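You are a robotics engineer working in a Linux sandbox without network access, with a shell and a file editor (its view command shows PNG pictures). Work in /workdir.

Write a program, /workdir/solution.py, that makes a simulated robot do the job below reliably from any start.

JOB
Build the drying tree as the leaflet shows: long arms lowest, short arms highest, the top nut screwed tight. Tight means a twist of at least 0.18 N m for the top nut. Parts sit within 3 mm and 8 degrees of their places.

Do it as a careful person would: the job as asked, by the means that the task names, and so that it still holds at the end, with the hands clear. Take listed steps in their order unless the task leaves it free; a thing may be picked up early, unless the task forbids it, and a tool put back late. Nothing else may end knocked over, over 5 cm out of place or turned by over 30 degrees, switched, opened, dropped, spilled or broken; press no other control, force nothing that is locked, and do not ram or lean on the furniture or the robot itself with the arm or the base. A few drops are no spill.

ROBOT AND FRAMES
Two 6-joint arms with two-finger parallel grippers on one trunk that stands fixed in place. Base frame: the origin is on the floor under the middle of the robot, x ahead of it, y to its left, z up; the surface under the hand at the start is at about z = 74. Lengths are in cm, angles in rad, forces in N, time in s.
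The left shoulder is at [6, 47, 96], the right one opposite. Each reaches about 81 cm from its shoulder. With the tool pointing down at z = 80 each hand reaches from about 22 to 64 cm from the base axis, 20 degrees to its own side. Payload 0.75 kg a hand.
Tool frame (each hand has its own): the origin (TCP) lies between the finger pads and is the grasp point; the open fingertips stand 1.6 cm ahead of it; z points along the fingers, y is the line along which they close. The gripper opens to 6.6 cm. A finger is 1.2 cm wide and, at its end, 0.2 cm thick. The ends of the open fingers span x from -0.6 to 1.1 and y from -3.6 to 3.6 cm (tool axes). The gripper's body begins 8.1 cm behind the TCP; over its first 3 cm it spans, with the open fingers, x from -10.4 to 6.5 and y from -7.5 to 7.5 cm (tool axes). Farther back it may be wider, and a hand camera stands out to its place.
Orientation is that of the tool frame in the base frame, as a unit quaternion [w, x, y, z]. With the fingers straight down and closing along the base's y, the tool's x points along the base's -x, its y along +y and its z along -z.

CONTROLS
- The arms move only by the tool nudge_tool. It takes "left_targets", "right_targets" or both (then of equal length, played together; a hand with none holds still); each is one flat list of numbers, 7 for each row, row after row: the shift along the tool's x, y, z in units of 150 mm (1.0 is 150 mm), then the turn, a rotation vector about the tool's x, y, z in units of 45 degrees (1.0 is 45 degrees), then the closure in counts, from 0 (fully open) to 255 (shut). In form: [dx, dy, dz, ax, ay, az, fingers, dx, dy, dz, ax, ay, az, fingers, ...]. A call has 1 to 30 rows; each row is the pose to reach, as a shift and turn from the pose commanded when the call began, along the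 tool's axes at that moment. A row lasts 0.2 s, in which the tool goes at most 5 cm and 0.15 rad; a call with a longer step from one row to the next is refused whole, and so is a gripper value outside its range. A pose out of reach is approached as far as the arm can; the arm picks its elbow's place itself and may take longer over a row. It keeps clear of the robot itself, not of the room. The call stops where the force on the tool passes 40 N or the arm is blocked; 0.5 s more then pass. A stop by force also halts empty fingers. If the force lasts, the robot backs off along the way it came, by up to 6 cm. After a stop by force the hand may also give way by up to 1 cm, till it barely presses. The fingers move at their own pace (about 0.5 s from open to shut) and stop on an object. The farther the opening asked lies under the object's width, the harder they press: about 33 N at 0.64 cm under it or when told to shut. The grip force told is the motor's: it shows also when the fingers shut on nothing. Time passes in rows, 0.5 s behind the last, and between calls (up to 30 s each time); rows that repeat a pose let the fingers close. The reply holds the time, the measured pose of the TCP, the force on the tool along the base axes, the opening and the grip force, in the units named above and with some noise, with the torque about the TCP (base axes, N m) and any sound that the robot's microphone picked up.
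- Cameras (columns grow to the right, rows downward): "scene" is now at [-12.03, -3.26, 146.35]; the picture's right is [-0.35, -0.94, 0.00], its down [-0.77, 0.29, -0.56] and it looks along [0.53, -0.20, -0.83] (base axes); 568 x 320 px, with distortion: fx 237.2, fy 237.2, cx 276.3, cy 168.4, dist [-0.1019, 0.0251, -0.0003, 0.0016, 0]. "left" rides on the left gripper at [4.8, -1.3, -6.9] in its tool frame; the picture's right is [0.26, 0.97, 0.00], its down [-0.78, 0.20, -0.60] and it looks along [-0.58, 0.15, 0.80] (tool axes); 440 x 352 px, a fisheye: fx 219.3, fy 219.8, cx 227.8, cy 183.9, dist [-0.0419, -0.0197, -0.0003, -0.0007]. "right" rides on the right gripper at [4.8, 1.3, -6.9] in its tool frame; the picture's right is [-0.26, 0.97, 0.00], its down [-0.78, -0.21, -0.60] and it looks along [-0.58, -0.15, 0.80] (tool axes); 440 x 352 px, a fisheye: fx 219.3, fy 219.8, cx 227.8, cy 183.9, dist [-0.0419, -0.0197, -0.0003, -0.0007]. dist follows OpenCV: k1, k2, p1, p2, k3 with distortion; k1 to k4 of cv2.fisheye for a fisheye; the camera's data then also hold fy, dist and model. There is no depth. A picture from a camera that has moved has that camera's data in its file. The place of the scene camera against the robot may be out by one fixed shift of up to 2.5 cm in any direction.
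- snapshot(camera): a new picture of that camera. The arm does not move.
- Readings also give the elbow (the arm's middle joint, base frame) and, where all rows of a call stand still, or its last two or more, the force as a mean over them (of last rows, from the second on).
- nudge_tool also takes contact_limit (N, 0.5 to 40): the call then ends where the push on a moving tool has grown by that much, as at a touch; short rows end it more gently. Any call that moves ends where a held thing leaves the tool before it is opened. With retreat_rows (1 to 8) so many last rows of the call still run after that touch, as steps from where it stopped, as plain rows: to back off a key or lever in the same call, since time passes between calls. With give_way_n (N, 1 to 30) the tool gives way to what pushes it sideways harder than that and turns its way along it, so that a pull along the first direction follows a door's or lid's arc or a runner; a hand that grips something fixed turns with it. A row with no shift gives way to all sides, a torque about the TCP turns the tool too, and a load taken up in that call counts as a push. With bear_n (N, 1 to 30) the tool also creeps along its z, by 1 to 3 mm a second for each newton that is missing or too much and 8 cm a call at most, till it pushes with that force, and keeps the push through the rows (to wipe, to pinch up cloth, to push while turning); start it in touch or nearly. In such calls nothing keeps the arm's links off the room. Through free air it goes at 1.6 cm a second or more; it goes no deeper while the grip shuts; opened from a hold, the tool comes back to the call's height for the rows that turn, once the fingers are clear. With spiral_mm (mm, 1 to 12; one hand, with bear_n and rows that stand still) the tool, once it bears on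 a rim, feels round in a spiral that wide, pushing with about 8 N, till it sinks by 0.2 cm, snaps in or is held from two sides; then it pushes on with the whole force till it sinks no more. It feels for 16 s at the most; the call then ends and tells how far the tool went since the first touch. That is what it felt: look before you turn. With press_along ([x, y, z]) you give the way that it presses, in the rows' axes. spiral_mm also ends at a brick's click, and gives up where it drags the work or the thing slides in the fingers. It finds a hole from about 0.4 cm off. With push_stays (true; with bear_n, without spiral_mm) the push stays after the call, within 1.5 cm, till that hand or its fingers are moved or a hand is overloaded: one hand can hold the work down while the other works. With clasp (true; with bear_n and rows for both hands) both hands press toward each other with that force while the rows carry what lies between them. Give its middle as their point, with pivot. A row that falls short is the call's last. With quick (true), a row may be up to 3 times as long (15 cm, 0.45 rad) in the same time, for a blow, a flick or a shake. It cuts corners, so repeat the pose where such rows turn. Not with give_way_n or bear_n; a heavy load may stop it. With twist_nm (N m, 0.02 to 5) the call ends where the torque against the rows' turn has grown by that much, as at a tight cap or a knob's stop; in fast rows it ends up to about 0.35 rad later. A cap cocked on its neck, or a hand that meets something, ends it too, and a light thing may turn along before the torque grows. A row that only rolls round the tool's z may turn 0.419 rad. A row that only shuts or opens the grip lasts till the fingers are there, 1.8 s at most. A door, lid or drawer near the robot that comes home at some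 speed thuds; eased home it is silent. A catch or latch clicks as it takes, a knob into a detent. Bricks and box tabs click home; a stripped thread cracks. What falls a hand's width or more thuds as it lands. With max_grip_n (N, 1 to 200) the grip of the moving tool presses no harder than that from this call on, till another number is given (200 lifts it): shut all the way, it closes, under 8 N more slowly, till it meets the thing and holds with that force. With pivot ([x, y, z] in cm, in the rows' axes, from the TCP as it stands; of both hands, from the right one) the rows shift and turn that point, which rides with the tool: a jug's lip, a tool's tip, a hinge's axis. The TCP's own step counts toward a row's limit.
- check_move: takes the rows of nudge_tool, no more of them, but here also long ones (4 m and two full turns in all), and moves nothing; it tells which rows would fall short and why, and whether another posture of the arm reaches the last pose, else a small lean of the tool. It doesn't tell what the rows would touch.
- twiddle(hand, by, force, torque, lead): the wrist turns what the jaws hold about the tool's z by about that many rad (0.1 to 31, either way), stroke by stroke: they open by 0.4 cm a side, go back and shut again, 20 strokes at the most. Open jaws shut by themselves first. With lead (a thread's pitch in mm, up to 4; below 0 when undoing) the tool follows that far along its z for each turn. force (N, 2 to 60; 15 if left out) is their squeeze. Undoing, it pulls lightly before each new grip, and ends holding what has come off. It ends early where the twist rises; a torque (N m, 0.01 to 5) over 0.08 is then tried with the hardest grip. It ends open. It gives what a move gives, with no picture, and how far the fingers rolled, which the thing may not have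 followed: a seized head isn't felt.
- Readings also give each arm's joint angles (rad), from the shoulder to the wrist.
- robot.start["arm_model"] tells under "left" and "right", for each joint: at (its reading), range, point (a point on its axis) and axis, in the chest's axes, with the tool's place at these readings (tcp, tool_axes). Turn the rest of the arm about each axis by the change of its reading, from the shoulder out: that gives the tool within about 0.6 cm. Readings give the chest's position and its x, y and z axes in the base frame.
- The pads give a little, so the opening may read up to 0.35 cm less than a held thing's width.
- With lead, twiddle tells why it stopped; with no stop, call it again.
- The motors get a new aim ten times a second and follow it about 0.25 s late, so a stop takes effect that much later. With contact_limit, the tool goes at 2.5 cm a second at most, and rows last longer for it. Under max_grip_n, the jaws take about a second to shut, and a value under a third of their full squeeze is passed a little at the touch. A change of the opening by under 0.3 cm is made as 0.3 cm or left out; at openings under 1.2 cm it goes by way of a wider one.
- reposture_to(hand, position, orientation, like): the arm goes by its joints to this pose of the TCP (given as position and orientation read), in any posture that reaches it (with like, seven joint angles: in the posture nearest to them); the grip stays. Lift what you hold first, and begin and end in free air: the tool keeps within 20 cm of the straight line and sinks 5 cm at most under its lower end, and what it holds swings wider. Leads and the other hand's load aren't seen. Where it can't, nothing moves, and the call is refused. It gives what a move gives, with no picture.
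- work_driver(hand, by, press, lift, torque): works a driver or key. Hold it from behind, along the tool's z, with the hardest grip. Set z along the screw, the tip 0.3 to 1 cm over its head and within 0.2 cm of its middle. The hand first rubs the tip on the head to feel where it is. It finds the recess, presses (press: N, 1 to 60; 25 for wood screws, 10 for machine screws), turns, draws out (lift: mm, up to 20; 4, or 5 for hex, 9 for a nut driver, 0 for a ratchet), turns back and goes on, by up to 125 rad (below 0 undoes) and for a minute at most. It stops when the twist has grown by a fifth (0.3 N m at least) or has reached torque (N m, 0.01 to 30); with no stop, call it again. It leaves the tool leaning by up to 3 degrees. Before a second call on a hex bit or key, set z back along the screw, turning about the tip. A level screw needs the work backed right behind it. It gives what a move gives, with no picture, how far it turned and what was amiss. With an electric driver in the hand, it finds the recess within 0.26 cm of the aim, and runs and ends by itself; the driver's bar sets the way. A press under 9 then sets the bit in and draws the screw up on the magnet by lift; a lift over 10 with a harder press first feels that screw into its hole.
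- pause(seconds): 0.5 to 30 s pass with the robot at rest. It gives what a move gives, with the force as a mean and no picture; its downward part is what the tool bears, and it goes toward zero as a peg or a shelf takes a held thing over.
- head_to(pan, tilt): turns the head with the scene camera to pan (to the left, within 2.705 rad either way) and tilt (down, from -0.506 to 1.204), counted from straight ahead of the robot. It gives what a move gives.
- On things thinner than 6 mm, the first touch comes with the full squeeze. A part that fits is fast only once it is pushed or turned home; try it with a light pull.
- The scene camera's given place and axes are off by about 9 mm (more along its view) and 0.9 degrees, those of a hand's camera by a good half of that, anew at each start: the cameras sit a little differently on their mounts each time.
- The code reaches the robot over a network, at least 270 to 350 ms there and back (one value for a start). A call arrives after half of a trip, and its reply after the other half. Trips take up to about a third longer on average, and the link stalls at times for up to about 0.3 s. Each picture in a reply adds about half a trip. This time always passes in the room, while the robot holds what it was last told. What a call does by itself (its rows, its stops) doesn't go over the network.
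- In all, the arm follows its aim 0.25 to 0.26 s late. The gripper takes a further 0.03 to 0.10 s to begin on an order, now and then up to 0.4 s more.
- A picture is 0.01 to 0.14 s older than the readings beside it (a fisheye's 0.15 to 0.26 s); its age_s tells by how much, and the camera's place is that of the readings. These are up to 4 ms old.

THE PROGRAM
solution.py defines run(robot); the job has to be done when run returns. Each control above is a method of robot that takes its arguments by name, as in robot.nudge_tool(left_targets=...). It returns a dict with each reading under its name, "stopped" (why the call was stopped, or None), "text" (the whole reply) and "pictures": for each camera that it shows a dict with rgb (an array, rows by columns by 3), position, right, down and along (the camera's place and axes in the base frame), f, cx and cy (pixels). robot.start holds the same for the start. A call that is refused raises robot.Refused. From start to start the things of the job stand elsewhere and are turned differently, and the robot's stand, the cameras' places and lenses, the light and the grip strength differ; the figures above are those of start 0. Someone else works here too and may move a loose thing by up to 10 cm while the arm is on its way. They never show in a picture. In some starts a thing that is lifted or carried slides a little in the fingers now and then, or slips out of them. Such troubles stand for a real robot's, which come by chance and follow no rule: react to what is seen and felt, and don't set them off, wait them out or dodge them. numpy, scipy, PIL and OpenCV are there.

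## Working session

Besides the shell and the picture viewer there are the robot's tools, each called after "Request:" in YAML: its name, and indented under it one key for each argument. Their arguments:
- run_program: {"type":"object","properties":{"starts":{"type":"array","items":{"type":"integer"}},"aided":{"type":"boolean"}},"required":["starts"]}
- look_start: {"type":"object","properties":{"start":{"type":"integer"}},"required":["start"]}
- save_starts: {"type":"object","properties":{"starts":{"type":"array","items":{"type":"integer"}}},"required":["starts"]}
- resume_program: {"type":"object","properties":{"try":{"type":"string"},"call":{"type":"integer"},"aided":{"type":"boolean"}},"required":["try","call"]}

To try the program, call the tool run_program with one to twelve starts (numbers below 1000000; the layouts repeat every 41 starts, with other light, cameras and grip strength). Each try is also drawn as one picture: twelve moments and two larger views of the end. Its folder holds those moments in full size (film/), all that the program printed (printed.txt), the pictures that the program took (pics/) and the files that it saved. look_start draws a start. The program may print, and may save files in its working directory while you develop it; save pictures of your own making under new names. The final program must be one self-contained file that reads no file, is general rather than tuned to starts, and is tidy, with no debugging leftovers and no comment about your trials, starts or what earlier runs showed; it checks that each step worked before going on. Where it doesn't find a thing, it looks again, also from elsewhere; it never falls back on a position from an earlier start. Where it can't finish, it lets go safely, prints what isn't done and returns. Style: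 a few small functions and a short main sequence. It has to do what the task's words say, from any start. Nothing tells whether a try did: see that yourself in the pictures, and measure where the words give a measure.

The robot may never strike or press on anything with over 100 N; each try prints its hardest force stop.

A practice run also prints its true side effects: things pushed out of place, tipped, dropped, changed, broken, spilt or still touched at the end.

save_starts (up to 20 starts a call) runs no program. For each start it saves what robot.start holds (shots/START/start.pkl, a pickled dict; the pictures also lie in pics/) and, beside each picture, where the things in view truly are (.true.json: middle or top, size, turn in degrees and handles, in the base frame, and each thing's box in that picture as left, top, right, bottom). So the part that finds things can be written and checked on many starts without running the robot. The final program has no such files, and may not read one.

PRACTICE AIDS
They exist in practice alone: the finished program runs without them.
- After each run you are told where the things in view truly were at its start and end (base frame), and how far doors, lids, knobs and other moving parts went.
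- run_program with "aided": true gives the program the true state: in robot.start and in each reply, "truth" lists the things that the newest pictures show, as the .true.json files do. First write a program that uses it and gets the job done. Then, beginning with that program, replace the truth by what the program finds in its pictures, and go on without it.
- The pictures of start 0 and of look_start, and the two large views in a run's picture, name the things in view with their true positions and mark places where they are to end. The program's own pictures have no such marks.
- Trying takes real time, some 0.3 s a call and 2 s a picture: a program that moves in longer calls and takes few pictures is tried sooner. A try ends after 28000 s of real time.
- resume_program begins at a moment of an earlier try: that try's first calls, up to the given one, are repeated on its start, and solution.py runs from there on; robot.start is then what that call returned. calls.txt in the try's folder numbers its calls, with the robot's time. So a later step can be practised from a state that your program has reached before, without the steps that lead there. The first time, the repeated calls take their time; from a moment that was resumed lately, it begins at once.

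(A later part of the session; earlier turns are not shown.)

```bash
cd /workdir; cat src/p3_vision.py
```

```text
# ------------------------------------------------------------------ pictures

FINGER_OUTLINE = np.array([[2.2, 3.5, -5.4], [1.517, 1.638, -1.65], [0.91, 0, 1.745],
                           [-0.091, -0.048, 1.582], [-2.033, 0.502, -3.65], [-3.2, 0.85, -7]])


def camera_pose(picture):
    u, _, v = np.linalg.svd(np.c_[picture["right"], picture["down"], picture["along"]])
    return pose(picture["position"], u @ v)


def pick_out(image, pixels):
    pixels = np.asarray(pixels, np.float32)
    flat = np.r_[pixels.reshape(-1, 2), np.zeros((-pixels[..., 0].size % 1024 + 1024, 2), np.float32)].reshape(-1, 1024, 2)
    values = cv2.remap(image, flat, None, cv2.INTER_LINEAR).reshape(-1, *image.shape[2:])
    return values[:pixels[..., 0].size].reshape(pixels.shape[:-1] + image.shape[2:])


def ramp(value, start, end):
    return np.clip((value - start) / (end - start), 0, 1)


class View:
    """One picture of a hand's fisheye camera, with the pose that it was taken from."""

    def __init__(self, picture, hand, balls=()):
        self.hand, self.width, self.balls = hand, hand.width, balls
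        self.read = joints_for(hand.side, camera_pose(picture) @ inverse(hand.stated_mount))
        self.rgb = cv2.GaussianBlur(picture["rgb"].astype(np.float32), (0, 0), 0.6)
        self.focus, self.centre = np.array([picture["f"], picture["fy"]]), np.array([picture["cx"], picture["cy"]])
        self.bend = np.array(picture["dist"], float)
        self.place()

    def place(self):
        self.T = tool_at(self.hand.side, self.read + self.hand.offset) @ self.hand.mount

    @property
    def eye(self):
        return self.T[:3, 3]

    def project(self, points, T=None):
        x, y, z = np.moveaxis(carry(inverse(self.T if T is None else T), points), -1, 0)
        off = np.hypot(x, y) + 1e-9
        angle = np.minimum(np.arctan2(off, z), 1.5)
        scale = angle * np.polyval(np.r_[self.bend[::-1], 1], angle * angle) / off
        return np.stack([x * scale, y * scale], -1) * self.focus + self.centre

    def onto(self, pixels, height):
        """Where the rays through some pixels meet a level plane."""
        flat = cv2.fisheye.undistortPoints(((pixels - self.centre) / self.focus)[None], np.eye(3), self.bend)[0]
        rays = layer(1, flat) @ self.T[:3, :3].T
        return self.eye + rays * ((height - self.eye[2]) / np.minimum(rays[:, 2], -1e-3))[:, None]

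    def fingers(self, steps=12):
        """The outlines of the two fingers in the tool's frame."""
        outline = np.vstack([np.linspace(a, b, steps) for a, b in zip(FINGER_OUTLINE, FINGER_OUTLINE[1:])])
        return [(outline + [0, self.width / 2, 0]) * [1, sign, 1] for sign in (1, -1)]

    @cached_property
    def clear(self):
        """1 where the picture shows the room, 0 where it shows the robot or nothing."""
        rows, columns = np.indices(self.rgb.shape[:2])
        clear = np.uint8(np.hypot(columns - self.centre[0], rows - self.centre[1]) < 0.97 * self.focus[0])
        for outline, sign in zip(self.fingers(), (1, -1)):
            outline = np.r_[outline, np.linspace([-3.2, 6 * sign, -8], [2.2, 9 * sign, -6], 8)]
            cv2.fillPoly(clear, [np.int32(self.project(outline, self.hand.mount).round())], 0)
        for *middle, radius in self.balls:
            size = self.focus[0] * (radius + 0.25) / max(length(middle - self.eye), radius)
            cv2.circle(clear, np.int32(self.project(middle)), int(size), 0, -1)
        return cv2.erode(clear, np.ones((5, 5)), borderValue=0).astype(np.float32)

    def without(self, parts):
        """The same picture with some parts masked out."""
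        view = copy(self)
        view.clear = self.clear.copy()
        for part in parts:
            piece = part.shape.solid * 100 + (part.shape.points[:, 0] // 3 if "arm" in part.kind else 0)
            for k in np.unique(piece):
                outline = cv2.convexHull(np.int32(self.project(carry(part.T, part.shape.points[piece == k])).round()))
                cv2.drawContours(view.clear, [outline], 0, 0, -1)
                cv2.drawContours(view.clear, [outline], 0, 0, 5)
        return view

    def riding(self):
        """The same picture, placed in the tool's frame."""
        view = self.without([])
        view.T = self.hand.mount
        return view

    @cached_property
    def colours(self):
        """How well each pixel fits each colour, judged against the colour of the table."""
        red, green, blue = np.moveaxis(np.log((self.rgb + 8) / (self.hand.white + 8)), -1, 0)
        warm, leafy, light = red - blue, green - (red + blue) / 2, (red + green + blue) / 3
        maps = {"green": ramp(leafy - 0.12 * warm.clip(0), 0.08, 0.18),
                "wood": ramp(warm, 0.24, 0.42) * ramp(light, -1.6, -1.2) * ramp(leafy, 0, 0.04),
                "rack": ramp(warm, 0.16, 0.3) * ramp(light, -0.5, -0.8) * ramp(leafy, 0.02, -0.01)}
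        grey = 1 - np.maximum.reduce(list(maps.values()))
        maps.update(dark=grey * ramp(light, -0.3, -0.5), pale=grey * ramp(light, -0.9, -0.6), black=grey * ramp(light, -1.0, -1.2))
        maps["metal"] = np.maximum(maps["pale"], 0.8 * (1 - maps["wood"]) * (1 - maps["black"]))  # it mirrors what is near
        maps["foreign"] = np.maximum(ramp(warm, 0.05, 0.12), ramp(light, -0.35, -0.55))
        return {name: np.uint8(255 * share) for name, share in maps.items()}

    def shows(self, colour, pixels):
        return pick_out(self.colours[colour], pixels) / 255


# ------------------------------------------------------------------ fitting parts to pictures

def outline_of(part, view, others=()):
    """The edge samples that the camera sees: place, outward normal, direction, and whether it is a silhouette."""
    shape, eye = part.shape, carry(inverse(part.T), view.eye)
    sight = eye - shape.points
    front, next_front = (sight * shape.face).sum(1) > 0, (sight * shape.next_face).sum(1) > 0
    seen = np.flatnonzero(np.where(shape.rounded, front != next_front, front | next_front))
    normal = unit(np.cross(sight[seen], shape.along[seen]))
    normal *= np.sign((normal * (shape.face + shape.next_face)[seen]).sum(1))[:, None]
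    points, turn = carry(part.T, shape.points[seen]), part.T[:3, :3].T
    hidden = Bulk([part]).hides(points, view.eye, -0.02)
    hidden[np.arange(len(seen)), shape.solid[seen]] = False
    keep = ~hidden.any(1) & (pick_out(view.clear, view.project(points)) > 0.99)
    keep[keep] = ~Bulk([other for other in others if other is not part]).hides(points[keep], view.eye, 0.05).any(1)
    return points[keep], normal[keep] @ turn, shape.along[seen][keep] @ turn, (front != next_front)[seen][keep]


def edges_near(part, view, others, reach):
    """Looks for the part's edges within so many pixels: samples, normals, misses (cm), pixels per cm, trust."""
    points, normal, along, silhouette = outline_of(part, view, others)
    pixels = view.project(points)
    outward = (view.project(points + 0.01 * normal) - pixels) / 0.01
    steps = np.arange(-reach - 2, reach + 2.1, 0.5)
    line = pixels[:, None] + steps[:, None] * unit(outward)[:, None]
    aside = unit(view.project(points + 0.01 * along) - pixels)[:, None]
    profile = sum(pick_out(view.rgb, line + k * aside) for k in (-1, 0, 1)) / 3
    slope = length(profile[:, 2:] - profile[:, :-2])
    before, peak, after = slope[:, 2:-4], slope[:, 3:-3], slope[:, 4:-2]
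    own = view.shows("pale" if part.kind == "foot" else part.shape.colour, line)
    if part.kind == "foot":
        own = np.where((carry(inverse(part.T), points)[:, 2] > 1.1)[:, None], own, view.shows("dark", line))
    inside, outside = own[:, 1:-7], own[:, 7:-1] * silhouette[:, None]
    score = (np.sqrt(peak) * (peak >= before) * (peak >= after) * np.exp(-0.7 * (steps[4:-4] / reach) ** 2)
             * (0.1 + inside) * (1 - 0.5 * outside))
    best = np.arange(len(points)), score.argmax(1)
    found = steps[4:-4][best[1]] + 0.25 * (before - after)[best] / np.minimum((before - 2 * peak + after)[best], -1e-6)
    trust = ramp(peak[best], 3, 14) * inside[best] * (score[best] > 0)
    return points, normal, found / length(outward), length(outward), trust


def leeway(shift, turn, axes=np.eye(3)):
    """How far a pose may be off along and about some axes, as a covariance in the base frame."""
    spread = np.kron(np.eye(2), axes) * np.r_[np.broadcast_to(shift, 3), np.broadcast_to(turn, 3)]
    return spread @ spread.T


def tied(parts, about, together):
    """The leeway of some parts that move about a point nearly as one."""
    levers = np.vstack([np.eye(6) - np.kron([[0, 1], [0, 0]], np.cross(np.eye(3), part.middle - about)) for part in parts])
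    return levers @ together @ levers.T + block_diag(*[leeway(0.03, 0.015)] * len(parts))


def nudged(T, about, step):
    return pose(about + step[:3], step[3:]) @ pose(-about) @ T


def fit(parts, views, part_leeway, view_leeway, others=(), reaches=(6, 4, 2.5, 1.5, 1.5)):
    """Moves parts and views within their leeway till the edges agree; gives how the views were moved."""
    prior = np.linalg.inv(block_diag(*part_leeway, *(view_leeway or [leeway(1e-4, 1e-5)] * len(views))))
    moved = np.zeros(len(prior))
    for reach in reaches:
        terms = []
        for (i, part), (j, view) in itertools.product(enumerate(parts), enumerate(views, len(parts))):
            points, normal, miss, scale, trust = edges_near(part, view, others, reach)
            rows = np.c_[normal, np.cross(points - part.middle, normal), -normal, -np.cross(points - view.eye, normal)]
            terms.append((np.r_[6 * i:6 * i + 6, 6 * j:6 * j + 6], rows * scale[:, None], miss * scale, trust))
        step = np.zeros(len(prior))
        for softness in (reach, reach / 2, reach / 3, reach / 4):
            matrix, pull = prior.copy(), -prior @ moved
            for index, rows, miss, trust in terms:
                weighted = rows.T * (trust / (1 + ((miss - rows @ step[index]) / softness) ** 2))
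                matrix[np.ix_(index, index)] += weighted @ rows
                pull[index] += weighted @ miss
            step = np.linalg.solve(matrix, pull)
        moved += step
        for thing, about, its_step in zip([*parts, *views], [p.middle for p in parts] + [v.eye for v in views],
                                          step.reshape(-1, 6)):
            thing.T = nudged(thing.T, about, its_step)
    return moved[6 * len(parts):]


def support(part, views, others=()):
    """How many of the part's edge samples the pictures bear out, and how many they should show."""
    sightings = [edges_near(part, view, others, 1.5) for view in views]
    return (sum((trust * ramp(abs(miss * scale), 1.4, 0.7)).sum() for _, _, miss, scale, trust in sightings),
            sum(len(sighting[0]) for sighting in sightings))


def refit(part, views, its_leeway, others=(), guesses=()):
    """Fits one part to the pictures, from other guesses too if they hardly bear it out; tells whether they then do."""
    def tried(T):
        trial = Part(part.kind, T)
        fit([trial], views, [its_leeway], [], others, (9, 6, 4, 2.5, 1.5, 1.5))
        good, seen = support(trial, views, others)
        return good - 0.35 * seen, good / max(seen, 40), trial.T

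    others = [other for other in others if other is not part]
    merit, part.share, T = tried(part.T)
    if part.share < 0.65:
        _, part.share, T = max([(merit + 5 * len(views), part.share, T), *map(tried, guesses)], key=lambda result: result[0])
    if part.share > 0.42:
        part.T = T
    return part.share > 0.42
```

```bash
cd /workdir; cat src/p4_hand.py src/p5_calibrate.py
```

```text
# ------------------------------------------------------------------ moving a hand

OPEN = 6.6
FRICTION = np.array([5.5, 8, 8, 3, 2, 6]) * 1e-3  # how far each joint's aim leads it before it slides
STIFFNESS = np.array([43, 265, 227, 10.4, 37.1, 10.4])  # N m per rad


def beads(xs, ys, zs, radius):
    return [(x, y, z, radius) for x in xs for y in ys for z in zs]


FINGER = np.array(beads((0.2, 0.62), [0.22], [1.35], 0.32) + beads((0.0, 0.85), [0.4], [0.6], 0.45)
                  + beads((-0.3, 1.1), [0.65], [-0.4], 0.6) + beads((-0.6, 0.45, 1.5), [1.05], [-1.6], 0.8)
                  + beads((-0.9, 0.5, 1.9), [1.5], [-3.1], 1.1) + beads((-1.6, 0.35, 2.3), [1.7], (-5, -7), 1.45))
BODY = np.array(beads((-5, -7.5, -10), (-1.2, 1.2), (-11, -13), 2.3) + beads((-0.7, 1.7), np.linspace(-6.2, 6.2, 7), [-9.3], 2.0)
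                + beads([-1], (-1, 1), (-12.5, -16), 3.8) + [(4.7, 1.3, -8.5, 2.5), (3.5, 0, -11.5, 2.5)])


def gripper_balls(width):
    """The right gripper in its tool's frame, as balls (x, y, z, radius)."""
    finger = FINGER + [0, width / 2, 0, 0]
    return np.r_[finger, finger * [1, -1, 1, 1], BODY]


class Hand:
    """One arm with its gripper and camera. Joint angles are true ones: the readings plus an offset."""

    def __init__(self, robot, side):
        self.robot, self.side = robot, side
        self.offset, self.lead = np.zeros(6), np.zeros(6)
        self.closure, self.held, self.hold, self.grip = 0, None, None, None
        self.note(robot.start)
        self.stated_mount = inverse(tool_at(side, self.read)) @ camera_pose(robot.start["pictures"][side])
        self.mount, self.white = self.stated_mount, None
        self.blank = View(robot.start["pictures"][side], self)  # shows what the open fingers hide

    def note(self, reply):
        w, *v = unit(np.array(reply[self.side + "_orientation"], float))
        turn = unit(np.array(v)) * 2 * np.arctan2(length(v), w)
        self.read = joints_for(self.side, pose(reply[self.side + "_position"], turn))
        self.width = reply[self.side + "_grip_width"]
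        self.force = np.array(reply.get(self.side + "_mean force", reply[self.side + "_force"]))
        self.reply = reply
        if self.held:
            self.held.T = self.tool @ self.hold

    @property
    def q(self):
        return self.read + self.offset

    @property
    def tool(self):
        return tool_at(self.side, self.q)

    def balls(self, q=None, width=None):
        """The arm as balls: its gripper, then seven from the wrist on and five from the elbow on."""
        elbow, wrist, tool = links(self.side, self.q if q is None else q)
        gripper = gripper_balls(width or self.width) @ MIRROR[self.side]
        limbs = np.r_[np.linspace(wrist[:3, 3], elbow[:3, 3], 7, endpoint=False),
                      np.linspace(elbow[:3, 3], (MIRROR[self.side] @ SHOULDER)[:3, 3], 5)]
        return np.r_[np.c_[carry(tool, gripper[:, :3]), gripper[:, 3]], np.c_[limbs, np.full(12, 4.5)]]

    def play(self, aims, pressing=False, **options):
        """Sends joint aims, one a row. Unless it presses, a joint that has slid is taken to be led by its friction."""
        back, before = inverse(tool_at(self.side, self.read + self.lead)), self.q
        units = np.repeat([15, np.pi / 4], 3)
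        rows = [np.r_[screw(back @ tool_at(self.side, aim - self.offset)) / units, self.closure] for aim in aims]
        try:
            reply = self.robot.nudge_tool(**{self.side + "_targets": np.ravel(rows).tolist()}, **options)
        except self.robot.Refused as refusal:
            raise Trouble(f"a move of the {self.side} hand was refused: {refusal}") from None
        self.note(reply)
        self.lead = np.zeros(6) if reply["stopped"] else aims[-1] - self.q
        if not (pressing or reply["stopped"]):
            moved = self.q - before
            self.lead = np.where(abs(moved) > 0.008, FRICTION * np.sign(moved), self.lead.clip(-FRICTION, FRICTION))
        if self.held and abs(self.width - self.grip.width) > 0.45:
            part, self.held = self.held, None
            raise Lost(part, f"has slipped from the {self.side} hand")
        return not reply["stopped"]

    def follow(self, path, speed=3.5):
        """Runs along a list of postures at so many cm a row, starting and ending gently."""
        path = np.array([self.q + self.lead, *path])
        fine = np.vstack([np.linspace(a, b, 20, endpoint=False) for a, b in zip(path, path[1:])] + [path[-1:]])
        tools = [tool_at(self.side, q) for q in fine]
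        steps = np.array([gap(A, B) for A, B in zip(tools, tools[1:])])
        rows = np.r_[0, np.cumsum(np.maximum.reduce([length(steps[:, :3]) / speed, length(steps[:, 3:]) / 0.12,
                                                      abs(np.diff(fine, axis=0)).max(1) / 0.14]) + 1e-9)]
        calls = int(rows[-1] // 20) + 1
        share = rows[-1] / calls
        ease = np.minimum(np.minimum(*np.array([[1], [-1]]) * np.arange(int(share) + 3) + [[1], [int(share) + 3]]), 3)
        for call in range(calls):
            at = share * (call + np.cumsum(ease) / ease.sum()) if share > 1 else [share / 2, share]
            aims = np.array([np.interp(at, rows, joint) for joint in fine.T]).T
            moved = aims[-1] - aims[max(len(aims) - 4, 0)]
            push = FRICTION * np.tanh(moved / 0.004)
            if not self.play([*(aims + push), aims[-1] + push]):
                raise Trouble(f"the {self.side} hand was stopped: {self.reply['stopped']}")

    def shift(self, path, push=0.0, **options):
        """A small move along some postures, with the joints' friction taken up first so that they start together."""
        change = path[-1] - self.q
        lead = np.where(abs(change) > 5e-4, FRICTION * np.sign(change), self.lead.clip(-FRICTION, FRICTION) / 2)
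        return self.play([q + lead + push for q in (*path, path[-1])], **options)

    def glide(self, goal, held=np.eye(4), speed=0.5, **options):
        """Takes a pose that rides with the tool straight to the goal, at so many cm a row."""
        start = self.tool @ held
        way = gap(start, goal)
        rows = int(np.clip(max(length(way[:3]) / speed, length(way[3:]) / 0.05), 2, 28))
        poses = [nudged(start, start[:3, 3], way * (k + 1) / rows) for k in range(rows)]
        path = [joints_for(self.side, T @ inverse(held)) for T in poses]
        if min(map(joint_room, path)) < -0.06:
            raise Trouble(f"the {self.side} hand cannot reach so far")
        return self.shift(path, **options)

    def correction(self, goal, held):
        """The change of the shoulder's and the wrist's joints that gives a riding pose the goal's place and heading."""
        change, joints, axes = np.zeros(6), [1, 3, 4, 5], [0, 1, 2, 5]
        for _ in range(2):
            miss = gap(tool_at(self.side, self.q + change) @ held, goal)
            change[joints] += np.linalg.solve(jacobian(self.side, self.q + change, held)[np.ix_(axes, joints)], miss[axes])
        return change

    def settle(self, goal, held):
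        """Takes up what a move has left between a riding pose and its goal."""
        for _ in range(4):
            miss = gap(self.tool @ held, goal)
            if abs(miss[2]) < 0.13 and length(miss[:2]) < 0.2:
                break
            self.shift(np.linspace(self.q, self.q + self.correction(goal, held), 4)[1:])

    def dip(self, goal, held, depth, lead=0.013, wiggle=0.0):
        """Sets the wrist for a riding pose to pass through the goal, and takes it to some depth by the shoulder alone.

        The other joints are left to their friction, which would bend the way if they moved.
        """
        change = self.correction(goal, held)
        turn = self.correction(goal @ spin(2, wiggle), held) - change
        drop = change[1] + depth / -jacobian(self.side, self.q, held)[2, 1]
        wrist, shoulder = self.q + change * [0, 0, 0, 1, 1, 1], np.eye(6)[1]
        shares = [(0, 0), (0.4, 0), (0.7, 0), (1, 0)] + ([(1, 1), (1, -1), (1, 0)] if wiggle else []) + [(1, 0)]
        self.play([wrist + shoulder * (drop * part + lead * np.sign(drop)) + turn * way for part, way in shares], pressing=True)

    def effort(self, force, held):
        """How far the joints' aims must lead them for a riding point to push with a force."""
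        return jacobian(self.side, self.q, held)[:3].T @ force / 100 / STIFFNESS

    def relax(self):
        self.play(np.linspace(self.q + self.lead, self.q, 5)[1:], pressing=True)

    def roll(self, change, **options):
        """Turns the tool about its own z; tells whether nothing stopped it."""
        start, step = self.q + self.lead, np.eye(6)[5] * MIRROR[self.side][1, 1] * change
        shares = np.linspace(0, 1, int(abs(change) / 0.4) + 2)[1:]
        return self.play([start + step * share for share in (*shares, 1, 1)], pressing=True, **options)

    @property
    def rolled(self):
        return self.q[5] * MIRROR[self.side][1, 1]

    @property
    def twist(self):
        """The torque with which the tool turns about its z, with the wrist's friction."""
        return -self.tool[:3, 2] @ self.reply[self.side + "_torque"]

    def jaws(self, width, **options):
        self.closure = float(np.clip(255 * (1 - width / OPEN), 0, 255))
        self.play([self.q + self.lead] * 5, pressing=True, **options)


# ------------------------------------------------------------------ calibrating the hands

OFFSET_SPREAD = np.radians([1.5, 1.5, 1.5, 3, 3, 3])
VIEW_LEEWAY = leeway(0.15, 0.005)  # what the joints' offsets leave unexplained


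def table_colour(views):
    spots = layer(TABLE, np.mgrid[26:62, -55:55].reshape(2, -1).T)
    seen = np.vstack([pick_out(v.rgb, v.project(spots))[pick_out(v.clear, v.project(spots)) > 0.99] for v in views])
    return np.median(seen[seen.mean(1) > 0.5 * np.percentile(seen.mean(1), 80)], axis=0)


def true_mount(views):
    """Where the camera sits on its gripper, from the dark outlines that the fingers leave in every picture."""
    view = views[0]
    shade = np.percentile([v.rgb.mean(2) for v in views], 70, axis=0)
    patches, _ = ndimage.label(ndimage.binary_opening(shade > 0.55 * view.hand.white.mean(), iterations=2))
    room = ndimage.binary_fill_holes(patches == np.bincount(patches[patches > 0]).argmax())
    depth = np.where(room, ndimage.distance_transform_edt(room) - 0.5, 0.5 - ndimage.distance_transform_edt(~room))
    tips = np.vstack([outline[14:46] for outline in view.fingers()])

    def misses(x):
        pixels = view.project(tips, view.hand.stated_mount @ unscrew(x))
        return np.r_[ndimage.map_coordinates(depth, pixels.T[::-1], order=1, mode="nearest"), x[3:] * 120]

    x = least_squares(misses, np.zeros(6), loss="soft_l1", f_scale=3).x
    return view.hand.stated_mount @ unscrew(least_squares(misses, x, loss="soft_l1", f_scale=0.5).x)


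def landmarks(view):
    """The round parts that a picture shows whole: kind, and middle in the camera's frame."""
    for kind, size in (("foot", 16), ("dish", 14.2), ("hub", 6)):
        mask = cv2.morphologyEx(np.uint8((view.colours[SHAPES[kind].colour] > 127) * view.clear), cv2.MORPH_OPEN, np.ones((3, 3)))
        for outline in cv2.findContours(mask, cv2.RETR_EXTERNAL, cv2.CHAIN_APPROX_NONE)[0]:
            whole = pick_out(cv2.erode(view.clear, np.ones((3, 3))), outline[:, 0]).mean() > 0.9
            flat = np.float32(view.onto(outline[:, 0].astype(float), TABLE + 1)[:, :2])
            middle, sides, _ = cv2.minAreaRect(flat)
            if (whole and len(outline) > 40 and 0.8 * size < min(sides) < 1.25 * size and max(sides) < 1.7 * size
                    and cv2.contourArea(flat) > 0.65 * np.prod(sides) and length(np.r_[middle] - view.eye[:2]) < 42):
                yield kind, carry(inverse(view.T), [*middle, TABLE + 1])


def rough_offsets(hands, views):
    """Finds the joints' offsets with which all pictures put the landmarks in the same places."""
    sightings = [(view, *landmark) for view in views for landmark in landmarks(view)]

    def places(x):
        for hand, offset in zip(hands, x.reshape(2, 6) * OFFSET_SPREAD):
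            hand.offset = offset
        for view in views:
            view.place()
        rays = np.array([view.T[:3, :3] @ point for view, _, point in sightings])
        return np.array([view.eye + ray * (TABLE + 1 - view.eye[2]) / ray[2] for (view, *_), ray in zip(sightings, rays)])

    if len(sightings) < 8:
        raise Trouble("too few parts are in view to calibrate the cameras")
    kinds, x = np.array([kind for _, kind, _ in sightings]), np.zeros(12)
    for gate in (5, 3, 1.5):
        near = cdist(places(x), places(x)) < np.where(kinds == "hub", gate, 3 * gate)
        first, second = np.nonzero(np.triu(near & (kinds == kinds[:, None]), 1))
        x = least_squares(lambda x: np.r_[(lambda p: p[first] - p[second])(places(x)).ravel(), 0.3 * x], x,
                          loss="cauchy", f_scale=gate / 4).x
    places(x)


def calibrate(hands, parts, views, doubt, others=()):
    """Fits all parts and views at once, the views tied together by their hand's offsets, and corrects those."""
    effect = np.zeros((len(views), 6, 2, 6))
    for k, view in enumerate(views):
        view.place()
        effect[k, :, hands.index(view.hand)] = jacobian(view.hand.side, view.read + view.hand.offset, view.hand.mount)
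    effect, spread = effect.reshape(-1, 12), np.diag(np.tile(OFFSET_SPREAD * doubt, 2) ** 2)
    together = effect @ spread @ effect.T + block_diag(*[VIEW_LEEWAY] * len(views))
    moved = fit(parts, views, [resting_leeway(part) for part in parts], [together], [*parts, *others])
    for hand, change in zip(hands, (spread @ effect.T @ np.linalg.solve(together, moved)).reshape(2, 6)):
        hand.offset = hand.offset + change


def resting_leeway(part):
    """Whatever lies on the table itself is level and at a known height."""
    corners = carry(part.T, part.shape.points)
    if abs(corners[:, 2].min() - TABLE) < 0.15 and abs(part.T[2, :3]).max() > 0.9995:
        return leeway((1, 1, 0.01), (0.002, 0.002, 0.2))
    return leeway(0.5, 0.1)
```

```bash
cd /workdir; cat src/p6_find.py src/p7_scene.py
```

```text
# ------------------------------------------------------------------ finding the parts on the table

CELL, CORNER = 0.4, np.array([16.0, -78.0])
SPOTS = np.moveaxis(np.indices((190, 391)), 0, -1) * CELL + CORNER


def votes(views, known, heights, test):
    """For each spot at each height, the share of the pictures in which it passes a test."""
    yes, asked = np.zeros((2, len(heights), *SPOTS.shape[:2]))
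    for view in views:
        mask, near = view.without(known).clear * (view.colours["black"] < 127), length(SPOTS - view.eye[:2]) < 42
        for k, height in enumerate(heights):
            spots = layer(TABLE + height, SPOTS[near])
            pixels = view.project(spots)
            weight = pick_out(mask, pixels) * np.minimum(1, (30 / length(spots - view.eye)) ** 2)
            seen, passed = weight > 0, np.zeros(len(spots))
            passed[seen] = test(view, spots[seen], pixels[seen])
            yes[k][near] += weight * passed
            asked[k][near] += weight
    return yes / (asked + 0.4)


def coloured(*colours):
    return lambda view, spots, pixels: sum(view.shows(colour, pixels) for colour in colours)


def flanked(view, spots, pixels):
    """The test for a post's axis: it is pale, with an upright edge on either side."""
    side = view.project(spots + 1.3 * unit(np.cross(UP, spots - view.eye))) - pixels
    step = [length(pick_out(view.rgb, pixels + way + 1.7 * unit(way)) - pick_out(view.rgb, pixels + way - 1.7 * unit(way)))
            for way in (side, -side)]
    return np.sqrt(ramp(step[0], 4, 22) * ramp(step[1], 4, 22)) * view.shows("pale", pixels)


def peaks(share, size, least):
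    smooth = ndimage.gaussian_filter(share, size / CELL)
    top = (smooth == ndimage.maximum_filter(smooth, int(3 / CELL))) & (smooth > least)
    return SPOTS[top][np.argsort(-smooth[top])]


def bars(share, heights):
    """The straight runs, longest first, in a volume of votes: their two ends."""
    level, *cell = np.nonzero(share > 0.62)
    points, chance = np.c_[SPOTS[tuple(cell)], TABLE + heights[level]], np.random.default_rng(0)

    def run(start, way):
        along = (points - start) @ way
        near = np.flatnonzero(length(points - start - along[:, None] * way) < 0.6)
        near = near[np.argsort(along[near])]
        return max(np.split(near, np.flatnonzero(np.diff(along[near]) > 1.0) + 1), key=len)

    while len(points) > 30:
        pairs = points[chance.integers(len(points), size=(1500, 2))]
        pairs = pairs[abs(length(pairs[:, 1] - pairs[:, 0]) - 10) < 6][:150]
        best = max((run(a, unit(b - a)) for a, b in pairs), key=len, default=[])
        if len(best) < 30:
            return
        for _ in range(2):
            middle = points[best].mean(0)
            way = np.linalg.svd(points[best] - middle, full_matrices=False)[2][0]
            best = run(middle, way)
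        along = (points - middle) @ way
        first, last = along[best].min(), along[best].max()
        yield middle + first * way, middle + last * way
        points = points[length(points - middle - along.clip(first, last)[:, None] * way) > 1.1]


def best_views(place, views, count):
    seen = [view for view in views if pick_out(view.clear, view.project(place + UP * [[0], [1], [-1]])).any()]
    return sorted(seen, key=lambda view: length(view.eye - place))[:count]


def filled(arms, views):
    """For each arm, how much of its bar, peg and tip is wood in the pictures; seeing the table there counts against it."""
    cores = [[(x, 0, 0.6) for x in np.arange(-0.3, long - 0.2, 0.3)] + [(0, 0, -z) for z in np.arange(0.3, 1.6, 0.15)]
             + [(long - 0.46, 0, z) for z in (1.45, 1.6, 1.75)] for arm in arms for long in [arm.shape.high[0, 0]]]
    points = np.vstack([carry(arm.T, core) for arm, core in zip(arms, cores)])
    wood, table = np.zeros((2, len(points)))
    for view in views:
        pixels = view.project(points)
        weight = pick_out(view.clear, pixels) * np.minimum(1, (30 / length(points - view.eye)) ** 2)
        wood += weight * view.shows("wood", pixels)
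        table += weight * (view.shows("pale", pixels) + view.shows("dark", pixels) - view.shows("black", pixels)).clip(0, 1)
    score = ((wood - 3 * table) / (wood + table + 0.5)).clip(-1.5)
    return np.add.reduceat(score, np.cumsum([0, *map(len, cores[:-1])]))


def arms_along(middle, way, views):
    """The likeliest ways in which an arm lies along a line."""
    side, found = unit(np.cross(UP, way)), []
    for kind, flip, roll in itertools.product(ARMS, (0, np.pi), np.arange(4) * np.pi / 2):
        T = pose(middle, np.c_[way, side, np.cross(way, side)]) @ spin(2, flip) @ spin(0, roll)
        arms = [Part(kind, T @ pose((slide - SHAPES[kind].middle[0], 0, -0.6))) for slide in np.arange(-11, 12) * 0.3]
        if arms[11].skin[:, 2].min() > TABLE - 0.9:
            found.append(max(zip(filled(arms, views), arms), key=lambda pair: pair[0]))
    return [arm for _, arm in sorted(found, key=lambda pair: -pair[0])[:4]]


def likeliest(guesses, views, known):
    """Fits each guess; gives the one that the pictures bear out best, if they do."""
    def merit(guess, reaches, view_leeway):
        its_views = [copy(view) for view in views]
        fit([guess], its_views, [resting_leeway(guess)], view_leeway, known, reaches)
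        good, seen = support(guess, its_views, known)
        guess.share = good / max(seen, 150)
        return good - 0.45 * seen + (25 * filled([guess], its_views)[0] if "arm" in guess.kind else 0)

    if guesses:
        views = best_views(guesses[0].middle, views, 8)
        guesses = sorted(guesses, key=lambda guess: -merit(guess, (6, 3), []))[:3]
        best = max(guesses, key=lambda guess: merit(guess, (3, 2, 1.5), [VIEW_LEEWAY / 3] * len(views)))
        core = carry(best.T, best.shape.middle + 0.4 * (best.shape.skin - best.shape.middle))
        if best.share > 0.45 and Bulk(known).distance(core).min() > -0.2:
            return best


def round_guesses(kinds, views, known):
    """Groups of guesses for parts of these kinds, all of one colour, that stand upright on the table."""
    shape = SHAPES[kinds[0]]
    if "post" in kinds[0]:
        seeds = peaks(votes(views, known, (1.5, 4, 6.5), flanked).mean(0), 0.2, 0.3)[:10]
    else:
        seeds = peaks(votes(views, known, [shape.high[0, -1] / 2], coloured(shape.colour))[0], 0.55 * shape.high[0, 0], 0.35)[:8]
    for seed in seeds:
        yield [Part(kind, pose((*seed, TABLE), (0, 0, yaw))) for kind in kinds for yaw in np.arange(max(shape.turns, 1)) * np.pi / 8]


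def arm_guesses(views, known):
    heights = np.arange(0.3, 5.4, 0.5)
    for first, last in bars(votes(views, known, heights, coloured("wood")), heights):
        near = [copy(view) for view in best_views((first + last) / 2, views, 9)]
        for arm in arms_along((first + last) / 2, unit(last - first), near)[:1]:
            fit([arm], near, [leeway(0.5, 0.1)], [VIEW_LEEWAY / 3] * len(near), known, (7, 4, 2.5))
            yield arms_along(carry(arm.T, (arm.shape.middle[0], 0, 0.6)), arm.T[:3, 0], near)


def missing(parts):
    return Counter(ORDER) - Counter(part.kind for part in parts)


def find_parts(views, known, groups=("foot", "dish", "hub", "nut", "post", "arm", "arm")):
    """Adds to the known parts those of the missing ones that the pictures show."""
    for group in groups:
        kinds, found = [kind for kind in SHAPES if group in kind], []
        if set(kinds) & set(missing(known)):
            for guesses in arm_guesses(views, known) if group == "arm" else round_guesses(kinds, views, known):
                found += filter(None, [likeliest(guesses, views, known + found)])
        for part in sorted(found, key=lambda part: -part.share):
            if part.kind in missing(known):
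                known.append(part)


def obstacles(views, parts):
    """The racks, and the tall things at the back of the table, each as its top and a map of the distance to it."""
    x, y = np.moveaxis(SPOTS, -1, 0)
    racks = (votes(views, parts, [1.4], coloured("rack"))[0] > 0.6) & (20 < x) & (x < 60) & (abs(y) < 64)
    racks = ndimage.binary_closing(ndimage.binary_opening(racks, np.ones((2, 2))), np.ones((7, 7)))
    tall = ndimage.gaussian_filter(votes(views, parts, [0], coloured("foreign"))[0], 1 / CELL) > 0.55
    tall = ndimage.binary_opening(tall & (x > 60), iterations=5) | (x > 84)
    return [(TABLE + top, CELL * ndimage.distance_transform_edt(~cells)) for top, cells in ((2.0, racks), (30, tall))]


def unexplained(views, known):
    """Spots at and near which the pictures show wood or green plastic that is no known part."""
    share = ndimage.maximum_filter(votes(views, known, (0.8, 2.4), coloured("wood", "green")).max(0), int(4 / CELL))
    spots = SPOTS[::5, ::5][share[::5, ::5] > 0.6]
    return layer(TABLE + 2, spots[(20 < spots[:, 0]) & (abs(spots[:, 1]) < 66)])


# ------------------------------------------------------------------ keeping clear of things

PLATE_EDGE, PLATE_TOP = 19.0, 83.5  # the plate that carries the arms
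NOTHING = np.zeros((0, 4))
BLANKET = (TABLE + 13, np.zeros(SPOTS.shape[:2]))  # covers parts whose place is not known
HIGH = TABLE + 18  # the tool passes over every loose part at this height
BASES = np.array(beads([6], (-47, 47), (86, 93), 10.5))


class Scene:
    """The hands and all that is known of the table: the parts, and other things as (top, distance map)."""

    def __init__(self, robot):
        self.robot = robot
        self.hands = [Hand(robot, "left"), Hand(robot, "right")]
        self.parts, self.tree = [], []
        self.planned = []  # the finished tree; while the foot is not at its site, also the way there
        self.tries = Counter()
        self.things = [(TABLE + 30, (66 - SPOTS[..., 0]).clip(0))]
        self.chance = np.random.default_rng(0)

    @property
    def loose(self):
        """The parts that lie about."""
        return [part for part in self.parts if part not in self.tree + [hand.held for hand in self.hands]]

    @property
    def holder(self):
        return next((hand for hand in self.hands if hand.held), None)

    def imagined(self, parts=(), without=(), things=()):
        """The scene as it would be with some more parts and things, and without some parts."""
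        scene = copy(self)
        scene.parts, scene.things = [part for part in self.parts if part not in without] + [*parts], self.things + [*things]
        return scene

    def other(self, hand):
        return self.hands[hand is self.hands[0]]

    def look(self, hand):
        """A picture from a hand's camera; what the hand holds is masked out, but shows in the picture's `inside`."""
        view = View(self.robot.snapshot(camera=hand.side)["pictures"][hand.side], hand, self.other(hand).balls())
        if hand.held:
            view, inside = view.without([hand.held]), view.riding()
            view.inside = inside
        return view


class Space:
    """Where one arm may go while the other stands still, or is as given; at first as the hand is now."""

    def __init__(self, scene, hand, ignore=(), other=None):
        self.scene, self.hand = scene, hand
        self.bulk = Bulk([part for part in scene.parts if part is not hand.held and part not in ignore])
        self.other = scene.other(hand).balls() if other is None else other
        self.width, self.load = hand.width, carry(hand.hold, hand.held.shape.skin) if hand.held else NOTHING[:, :3]

    def fitted(self, width, load=NOTHING[:, :3]):
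        """The same space for a hand with its jaws at some width and some points between them."""
        space = copy(self)
        space.width, space.load = min(width, OPEN), load
        return space

    def gaps(self, balls, table=True):
        points, cell = balls[:, :3], np.clip(((balls[:, :2] - CORNER) / CELL).round().astype(int), 0, np.array(SPOTS.shape[:2]) - 1)
        gaps = [points[:, 2] - TABLE * table, self.bulk.distance(points), np.maximum(points[:, 0] - PLATE_EDGE, points[:, 2] - PLATE_TOP)]
        gaps += [np.hypot(distance[tuple(cell.T)], (points[:, 2] - top).clip(0)) for top, distance in self.scene.things]
        if len(self.other):
            gaps.append((cdist(points, self.other[:, :3]) - self.other[:, 3]).min(1))
        return np.minimum.reduce(gaps) - balls[:, 3]

    def clearance(self, q):
        """How near the arm, or its load, comes to anything; far below zero if the posture is out of reach."""
        if joint_room(q) < 0:
            return -9.0
        balls = self.hand.balls(q, self.width)
        load = layer(0.1, carry(tool_at(self.hand.side, q), self.load))
        outer, own = np.r_[balls[:-14], load], np.r_[balls[-9:], BASES]
        itself = (cdist(outer[:, :3], own[:, :3]) - own[:, 3] - outer[:, 3:]).min()
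        return min(self.gaps(np.r_[balls[:-3], load]).min(), itself)

    def passable(self, start, end, margin):
        """Whether the straight way between two postures keeps the margin."""
        far, done = abs(end - start) @ [70, 70, 50, 28, 38, 20] + 1e-9, 0.0
        while done < far:
            spare = self.clearance(start + (end - start) * done / far) - margin
            if spare < 0:
                return False
            done += max(1.5 * spare, 0.8)
        return True

    def route(self, goal, margin):
        """Postures that lead to the goal, a long way high up: straight if that is free, else by two trees of random steps."""
        start, chance = self.hand.q.clip(JOINT_LOW, JOINT_HIGH), self.scene.chance
        long = length(gap(self.hand.tool, tool_at(self.hand.side, goal))[:2]) > 13
        first, last = (self.way_out(q, margin, long) for q in (start, goal))
        margin = min(margin, *(self.clearance(end[-1]) - 0.05 for end in (first, last)))
        trees, grown = [[first[-1:]], [last[-1:]]], True
        for turn in range(1500):
            near, other = trees[turn % 2], trees[1 - turn % 2]
            paths = [near[-1], min(other, key=lambda path: length(path[-1] - near[-1][-1]))]
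            if grown and self.passable(paths[0][-1], paths[1][-1], margin):
                return first[1:] + self.shortened(paths[turn % 2] + paths[1 - turn % 2][::-1], margin) + last[-2::-1]
            aim = joints_for(self.hand.side, looking((chance.uniform(20, 55), chance.uniform(-10, 65) * -MIRROR[self.hand.side][1, 1],
                                                      chance.uniform(90, 125)), chance.uniform(-3, 3), *chance.normal(0, 0.6, 2)))
            path = min(other, key=lambda path: length(path[-1] - aim))
            step = path[-1] + (aim - path[-1]) * min(1, 0.7 / length(aim - path[-1]))
            grown = self.passable(path[-1], step, margin) and self.clearance(step) > margin
            if grown:
                other.append(path + [step])
        raise NoWay(f"no free way for the {self.hand.side} hand")

    def way_out(self, q, margin, climb):
        """From a posture that is low or near something, a straight move to one that is not."""
        tight, T = self.clearance(q), tool_at(self.hand.side, q)
        ways = (UP, unit(UP - T[:3, 2]), -T[:3, 2], *np.eye(3)[:2], *-np.eye(3)[:2])
        steps = [way * (HIGH - T[2, 3]) / way[2] for way in ways if climb and way[2] > 0.5 and T[2, 3] < HIGH - 2]
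        for step in steps + [far * way for far in (2, 4, 7) for way in ways if tight < margin]:
            end = joints_for(self.hand.side, pose(step) @ T)
            if self.clearance(end) > margin and self.passable(q, end, min(tight, 1) - 0.15):
                return [q, end]
        return [q]

    def shortened(self, path, margin):
        for skip in range(len(path) - 1, 1, -1):
            for k in range(len(path) - skip):
                if self.clearance(path[k + skip]) > margin and self.passable(path[k], path[k + skip], margin):
                    return self.shortened(path[:k + 1] + path[k + skip:], margin)
        return path[1:]


def travel(scene, hand, goal, margin=2.0):
    for posture in Space(scene, hand).route(goal, margin):
        hand.follow([posture])


def park(scene, hand):
    """Takes a hand out to its own side."""
    mirror = MIRROR[hand.side]
    for height in (100, 108):
        q = joints_for(hand.side, mirror @ looking((32, -60, height), -0.4) @ mirror)
        if abs(q - hand.q).max() < 0.1:
            return
        if Space(scene, hand).clearance(q) > 2:
            return travel(scene, hand, q)


# ------------------------------------------------------------------ choosing where to look from

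GAZE = spin(1, 0.3)  # turns the tool so that the picture's free middle points along z


def insight(view, T, spots, bulk):
    """What a picture from the camera pose T tells of each spot: a 3 x 3 information matrix."""
    sight = spots - T[:3, 3]
    seen = pick_out(view.clear, view.project(spots, T)) * ~bulk.hides(spots, T[:3, 3], 0).any(1)
    way = unit(sight)
    return (seen * np.minimum(1, (22 / length(sight)) ** 2))[:, None, None] * (np.eye(3) - way[:, None] * way[..., None])


def facing(scene, hand, spots, distances, rises=(0.7, 1.5)):
    """Random tool poses from which the camera looks at one of the spots."""
    chance = scene.chance
    for _ in range(6000):
        gaze = looking(spots[chance.integers(len(spots))], chance.uniform(-np.pi, np.pi), np.pi / 2 - chance.uniform(*rises))
        yield gaze @ pose((0, 0, -chance.uniform(*distances))) @ spin(2, chance.normal(0, 0.5)) @ GAZE @ pose(-hand.mount[:3, 3])


def viewpoints(scene, hand, spots, count, poses, known, margin, apart):
    """Those postures for some tool poses from which the camera adds most to what known pictures tell of the spots."""
    space, choices = Space(scene, hand), []
    blank = known[0] if hand.held and known else hand.blank
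    for T in poses:
        q = joints_for(hand.side, T)
        eye = T @ hand.mount
        if joint_room(q) > 0.05 and eye[0, 3] > PLATE_EDGE and space.clearance(q) > margin:
            sight = insight(blank, eye, spots, space.bulk)
            way = unit(spots - eye[:3, 3])
            along = np.einsum("sk,bk->sb", way, space.other[:, :3] - eye[:3, 3]).clip(0, length(spots - eye[:3, 3])[:, None])
            blocked = (length(eye[:3, 3] + along[..., None] * way[:, None] - space.other[:, :3]) < space.other[:, 3] + 0.5).any(1)
            choices.append((q, sight * ~blocked[:, None, None], eye[:3, 3]))
            if len(choices) >= 120 + 30 * count:
                break
    told, chosen = sum((insight(view, view.T, spots, space.bulk) for view in known), 0.15 * np.eye(3)), []
    while choices and len(chosen) < count:
        q, sight, eye = max(choices, key=lambda choice: np.log(np.linalg.det(told + choice[1])).mean())
        told, chosen = told + sight, chosen + [q]
        choices = [choice for choice in choices if length(choice[2] - eye) > apart]
    return chosen


def look_over(scene, hand, spots, count, poses=None, known=(), margin=3.0, apart=10.0):
    """Pictures of some spots from several sides."""
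    poses = poses or facing(scene, hand, spots, (24, 32))
    postures, views = viewpoints(scene, hand, spots, count, poses, known, margin, apart), []
    while postures:
        with suppress(NoWay):
            travel(scene, hand, postures.pop(np.argmin([abs(q - hand.q).max() for q in postures])), 0.7 * margin)
            views.append(scene.look(hand))
    return views


def look_round(scene, spots, count, known=()):
    """Pictures of some spots on the table, from high up; each hand takes its own side and the middle."""
    views = []
    for hand in scene.hands:
        hand.jaws(OPEN)
        park(scene, hand)
    for hand in scene.hands:
        own = spots[carry(MIRROR[hand.side], spots)[:, 1] < 20]
        if len(own) > 0.2 * len(spots):
            views += look_over(scene.imagined(things=[BLANKET]), hand, own, count, known=[*known, *views])
            park(scene, hand)
    return views


# ------------------------------------------------------------------ keeping track of the parts

WHOLE_TABLE = layer(TABLE + 1.5, np.mgrid[22:76:4, -66:67:4].reshape(2, -1).T)


def survey(scene):
    """Calibrates the hands and finds all parts and obstacles; what is unclear is looked at again."""
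    hands, parts, views = scene.hands, scene.parts, look_round(scene, WHOLE_TABLE, 13)
    for hand in hands:
        own = [view for view in views if view.hand is hand]
        hand.white = table_colour(own)
        hand.mount = true_mount(own)
    rough_offsets(hands, views)
    find_parts(views, parts, ("foot", "dish", "hub"))
    calibrate(hands, parts, views, 0.5)
    for _ in range(3):
        parts[:] = [part for part in parts if "arm" not in part.kind]
        spots = unexplained(views, parts)
        views += look_round(scene, np.r_[spots[spots[:, 0] < 68], WHOLE_TABLE[::3]], 6, views)
        calibrate(hands, parts, views, 0.2)
        find_parts(views, parts)
        if not missing(parts):
            break
    calibrate(hands, parts, views, 0.2)
    scene.things = obstacles(views, parts)


def look_again(scene, place=None):
    """Looks round a place, then over the whole table: forgets the loose parts that have gone and finds the missing ones."""
    near = [] if place is None else [(WHOLE_TABLE[length(WHOLE_TABLE[:, :2] - place[:2]) < 15], 5)]
    for spots, count in [*near, (WHOLE_TABLE, 13)]:
        views = look_round(scene, spots, count) if len(spots) else []
        shown = [part for part in scene.loose if views and cdist(spots, [part.middle]).min() < 10]
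        if shown:
            calibrate(scene.hands, shown, views, 0.02, scene.tree)
        for part in shown:
            good, seen = support(part, best_views(part.middle, views, 6), scene.parts)
            if good < 0.4 * seen - 10:
                scene.parts.remove(part)
        find_parts(views, scene.parts)
        if views and not missing(scene.parts):
            break
```

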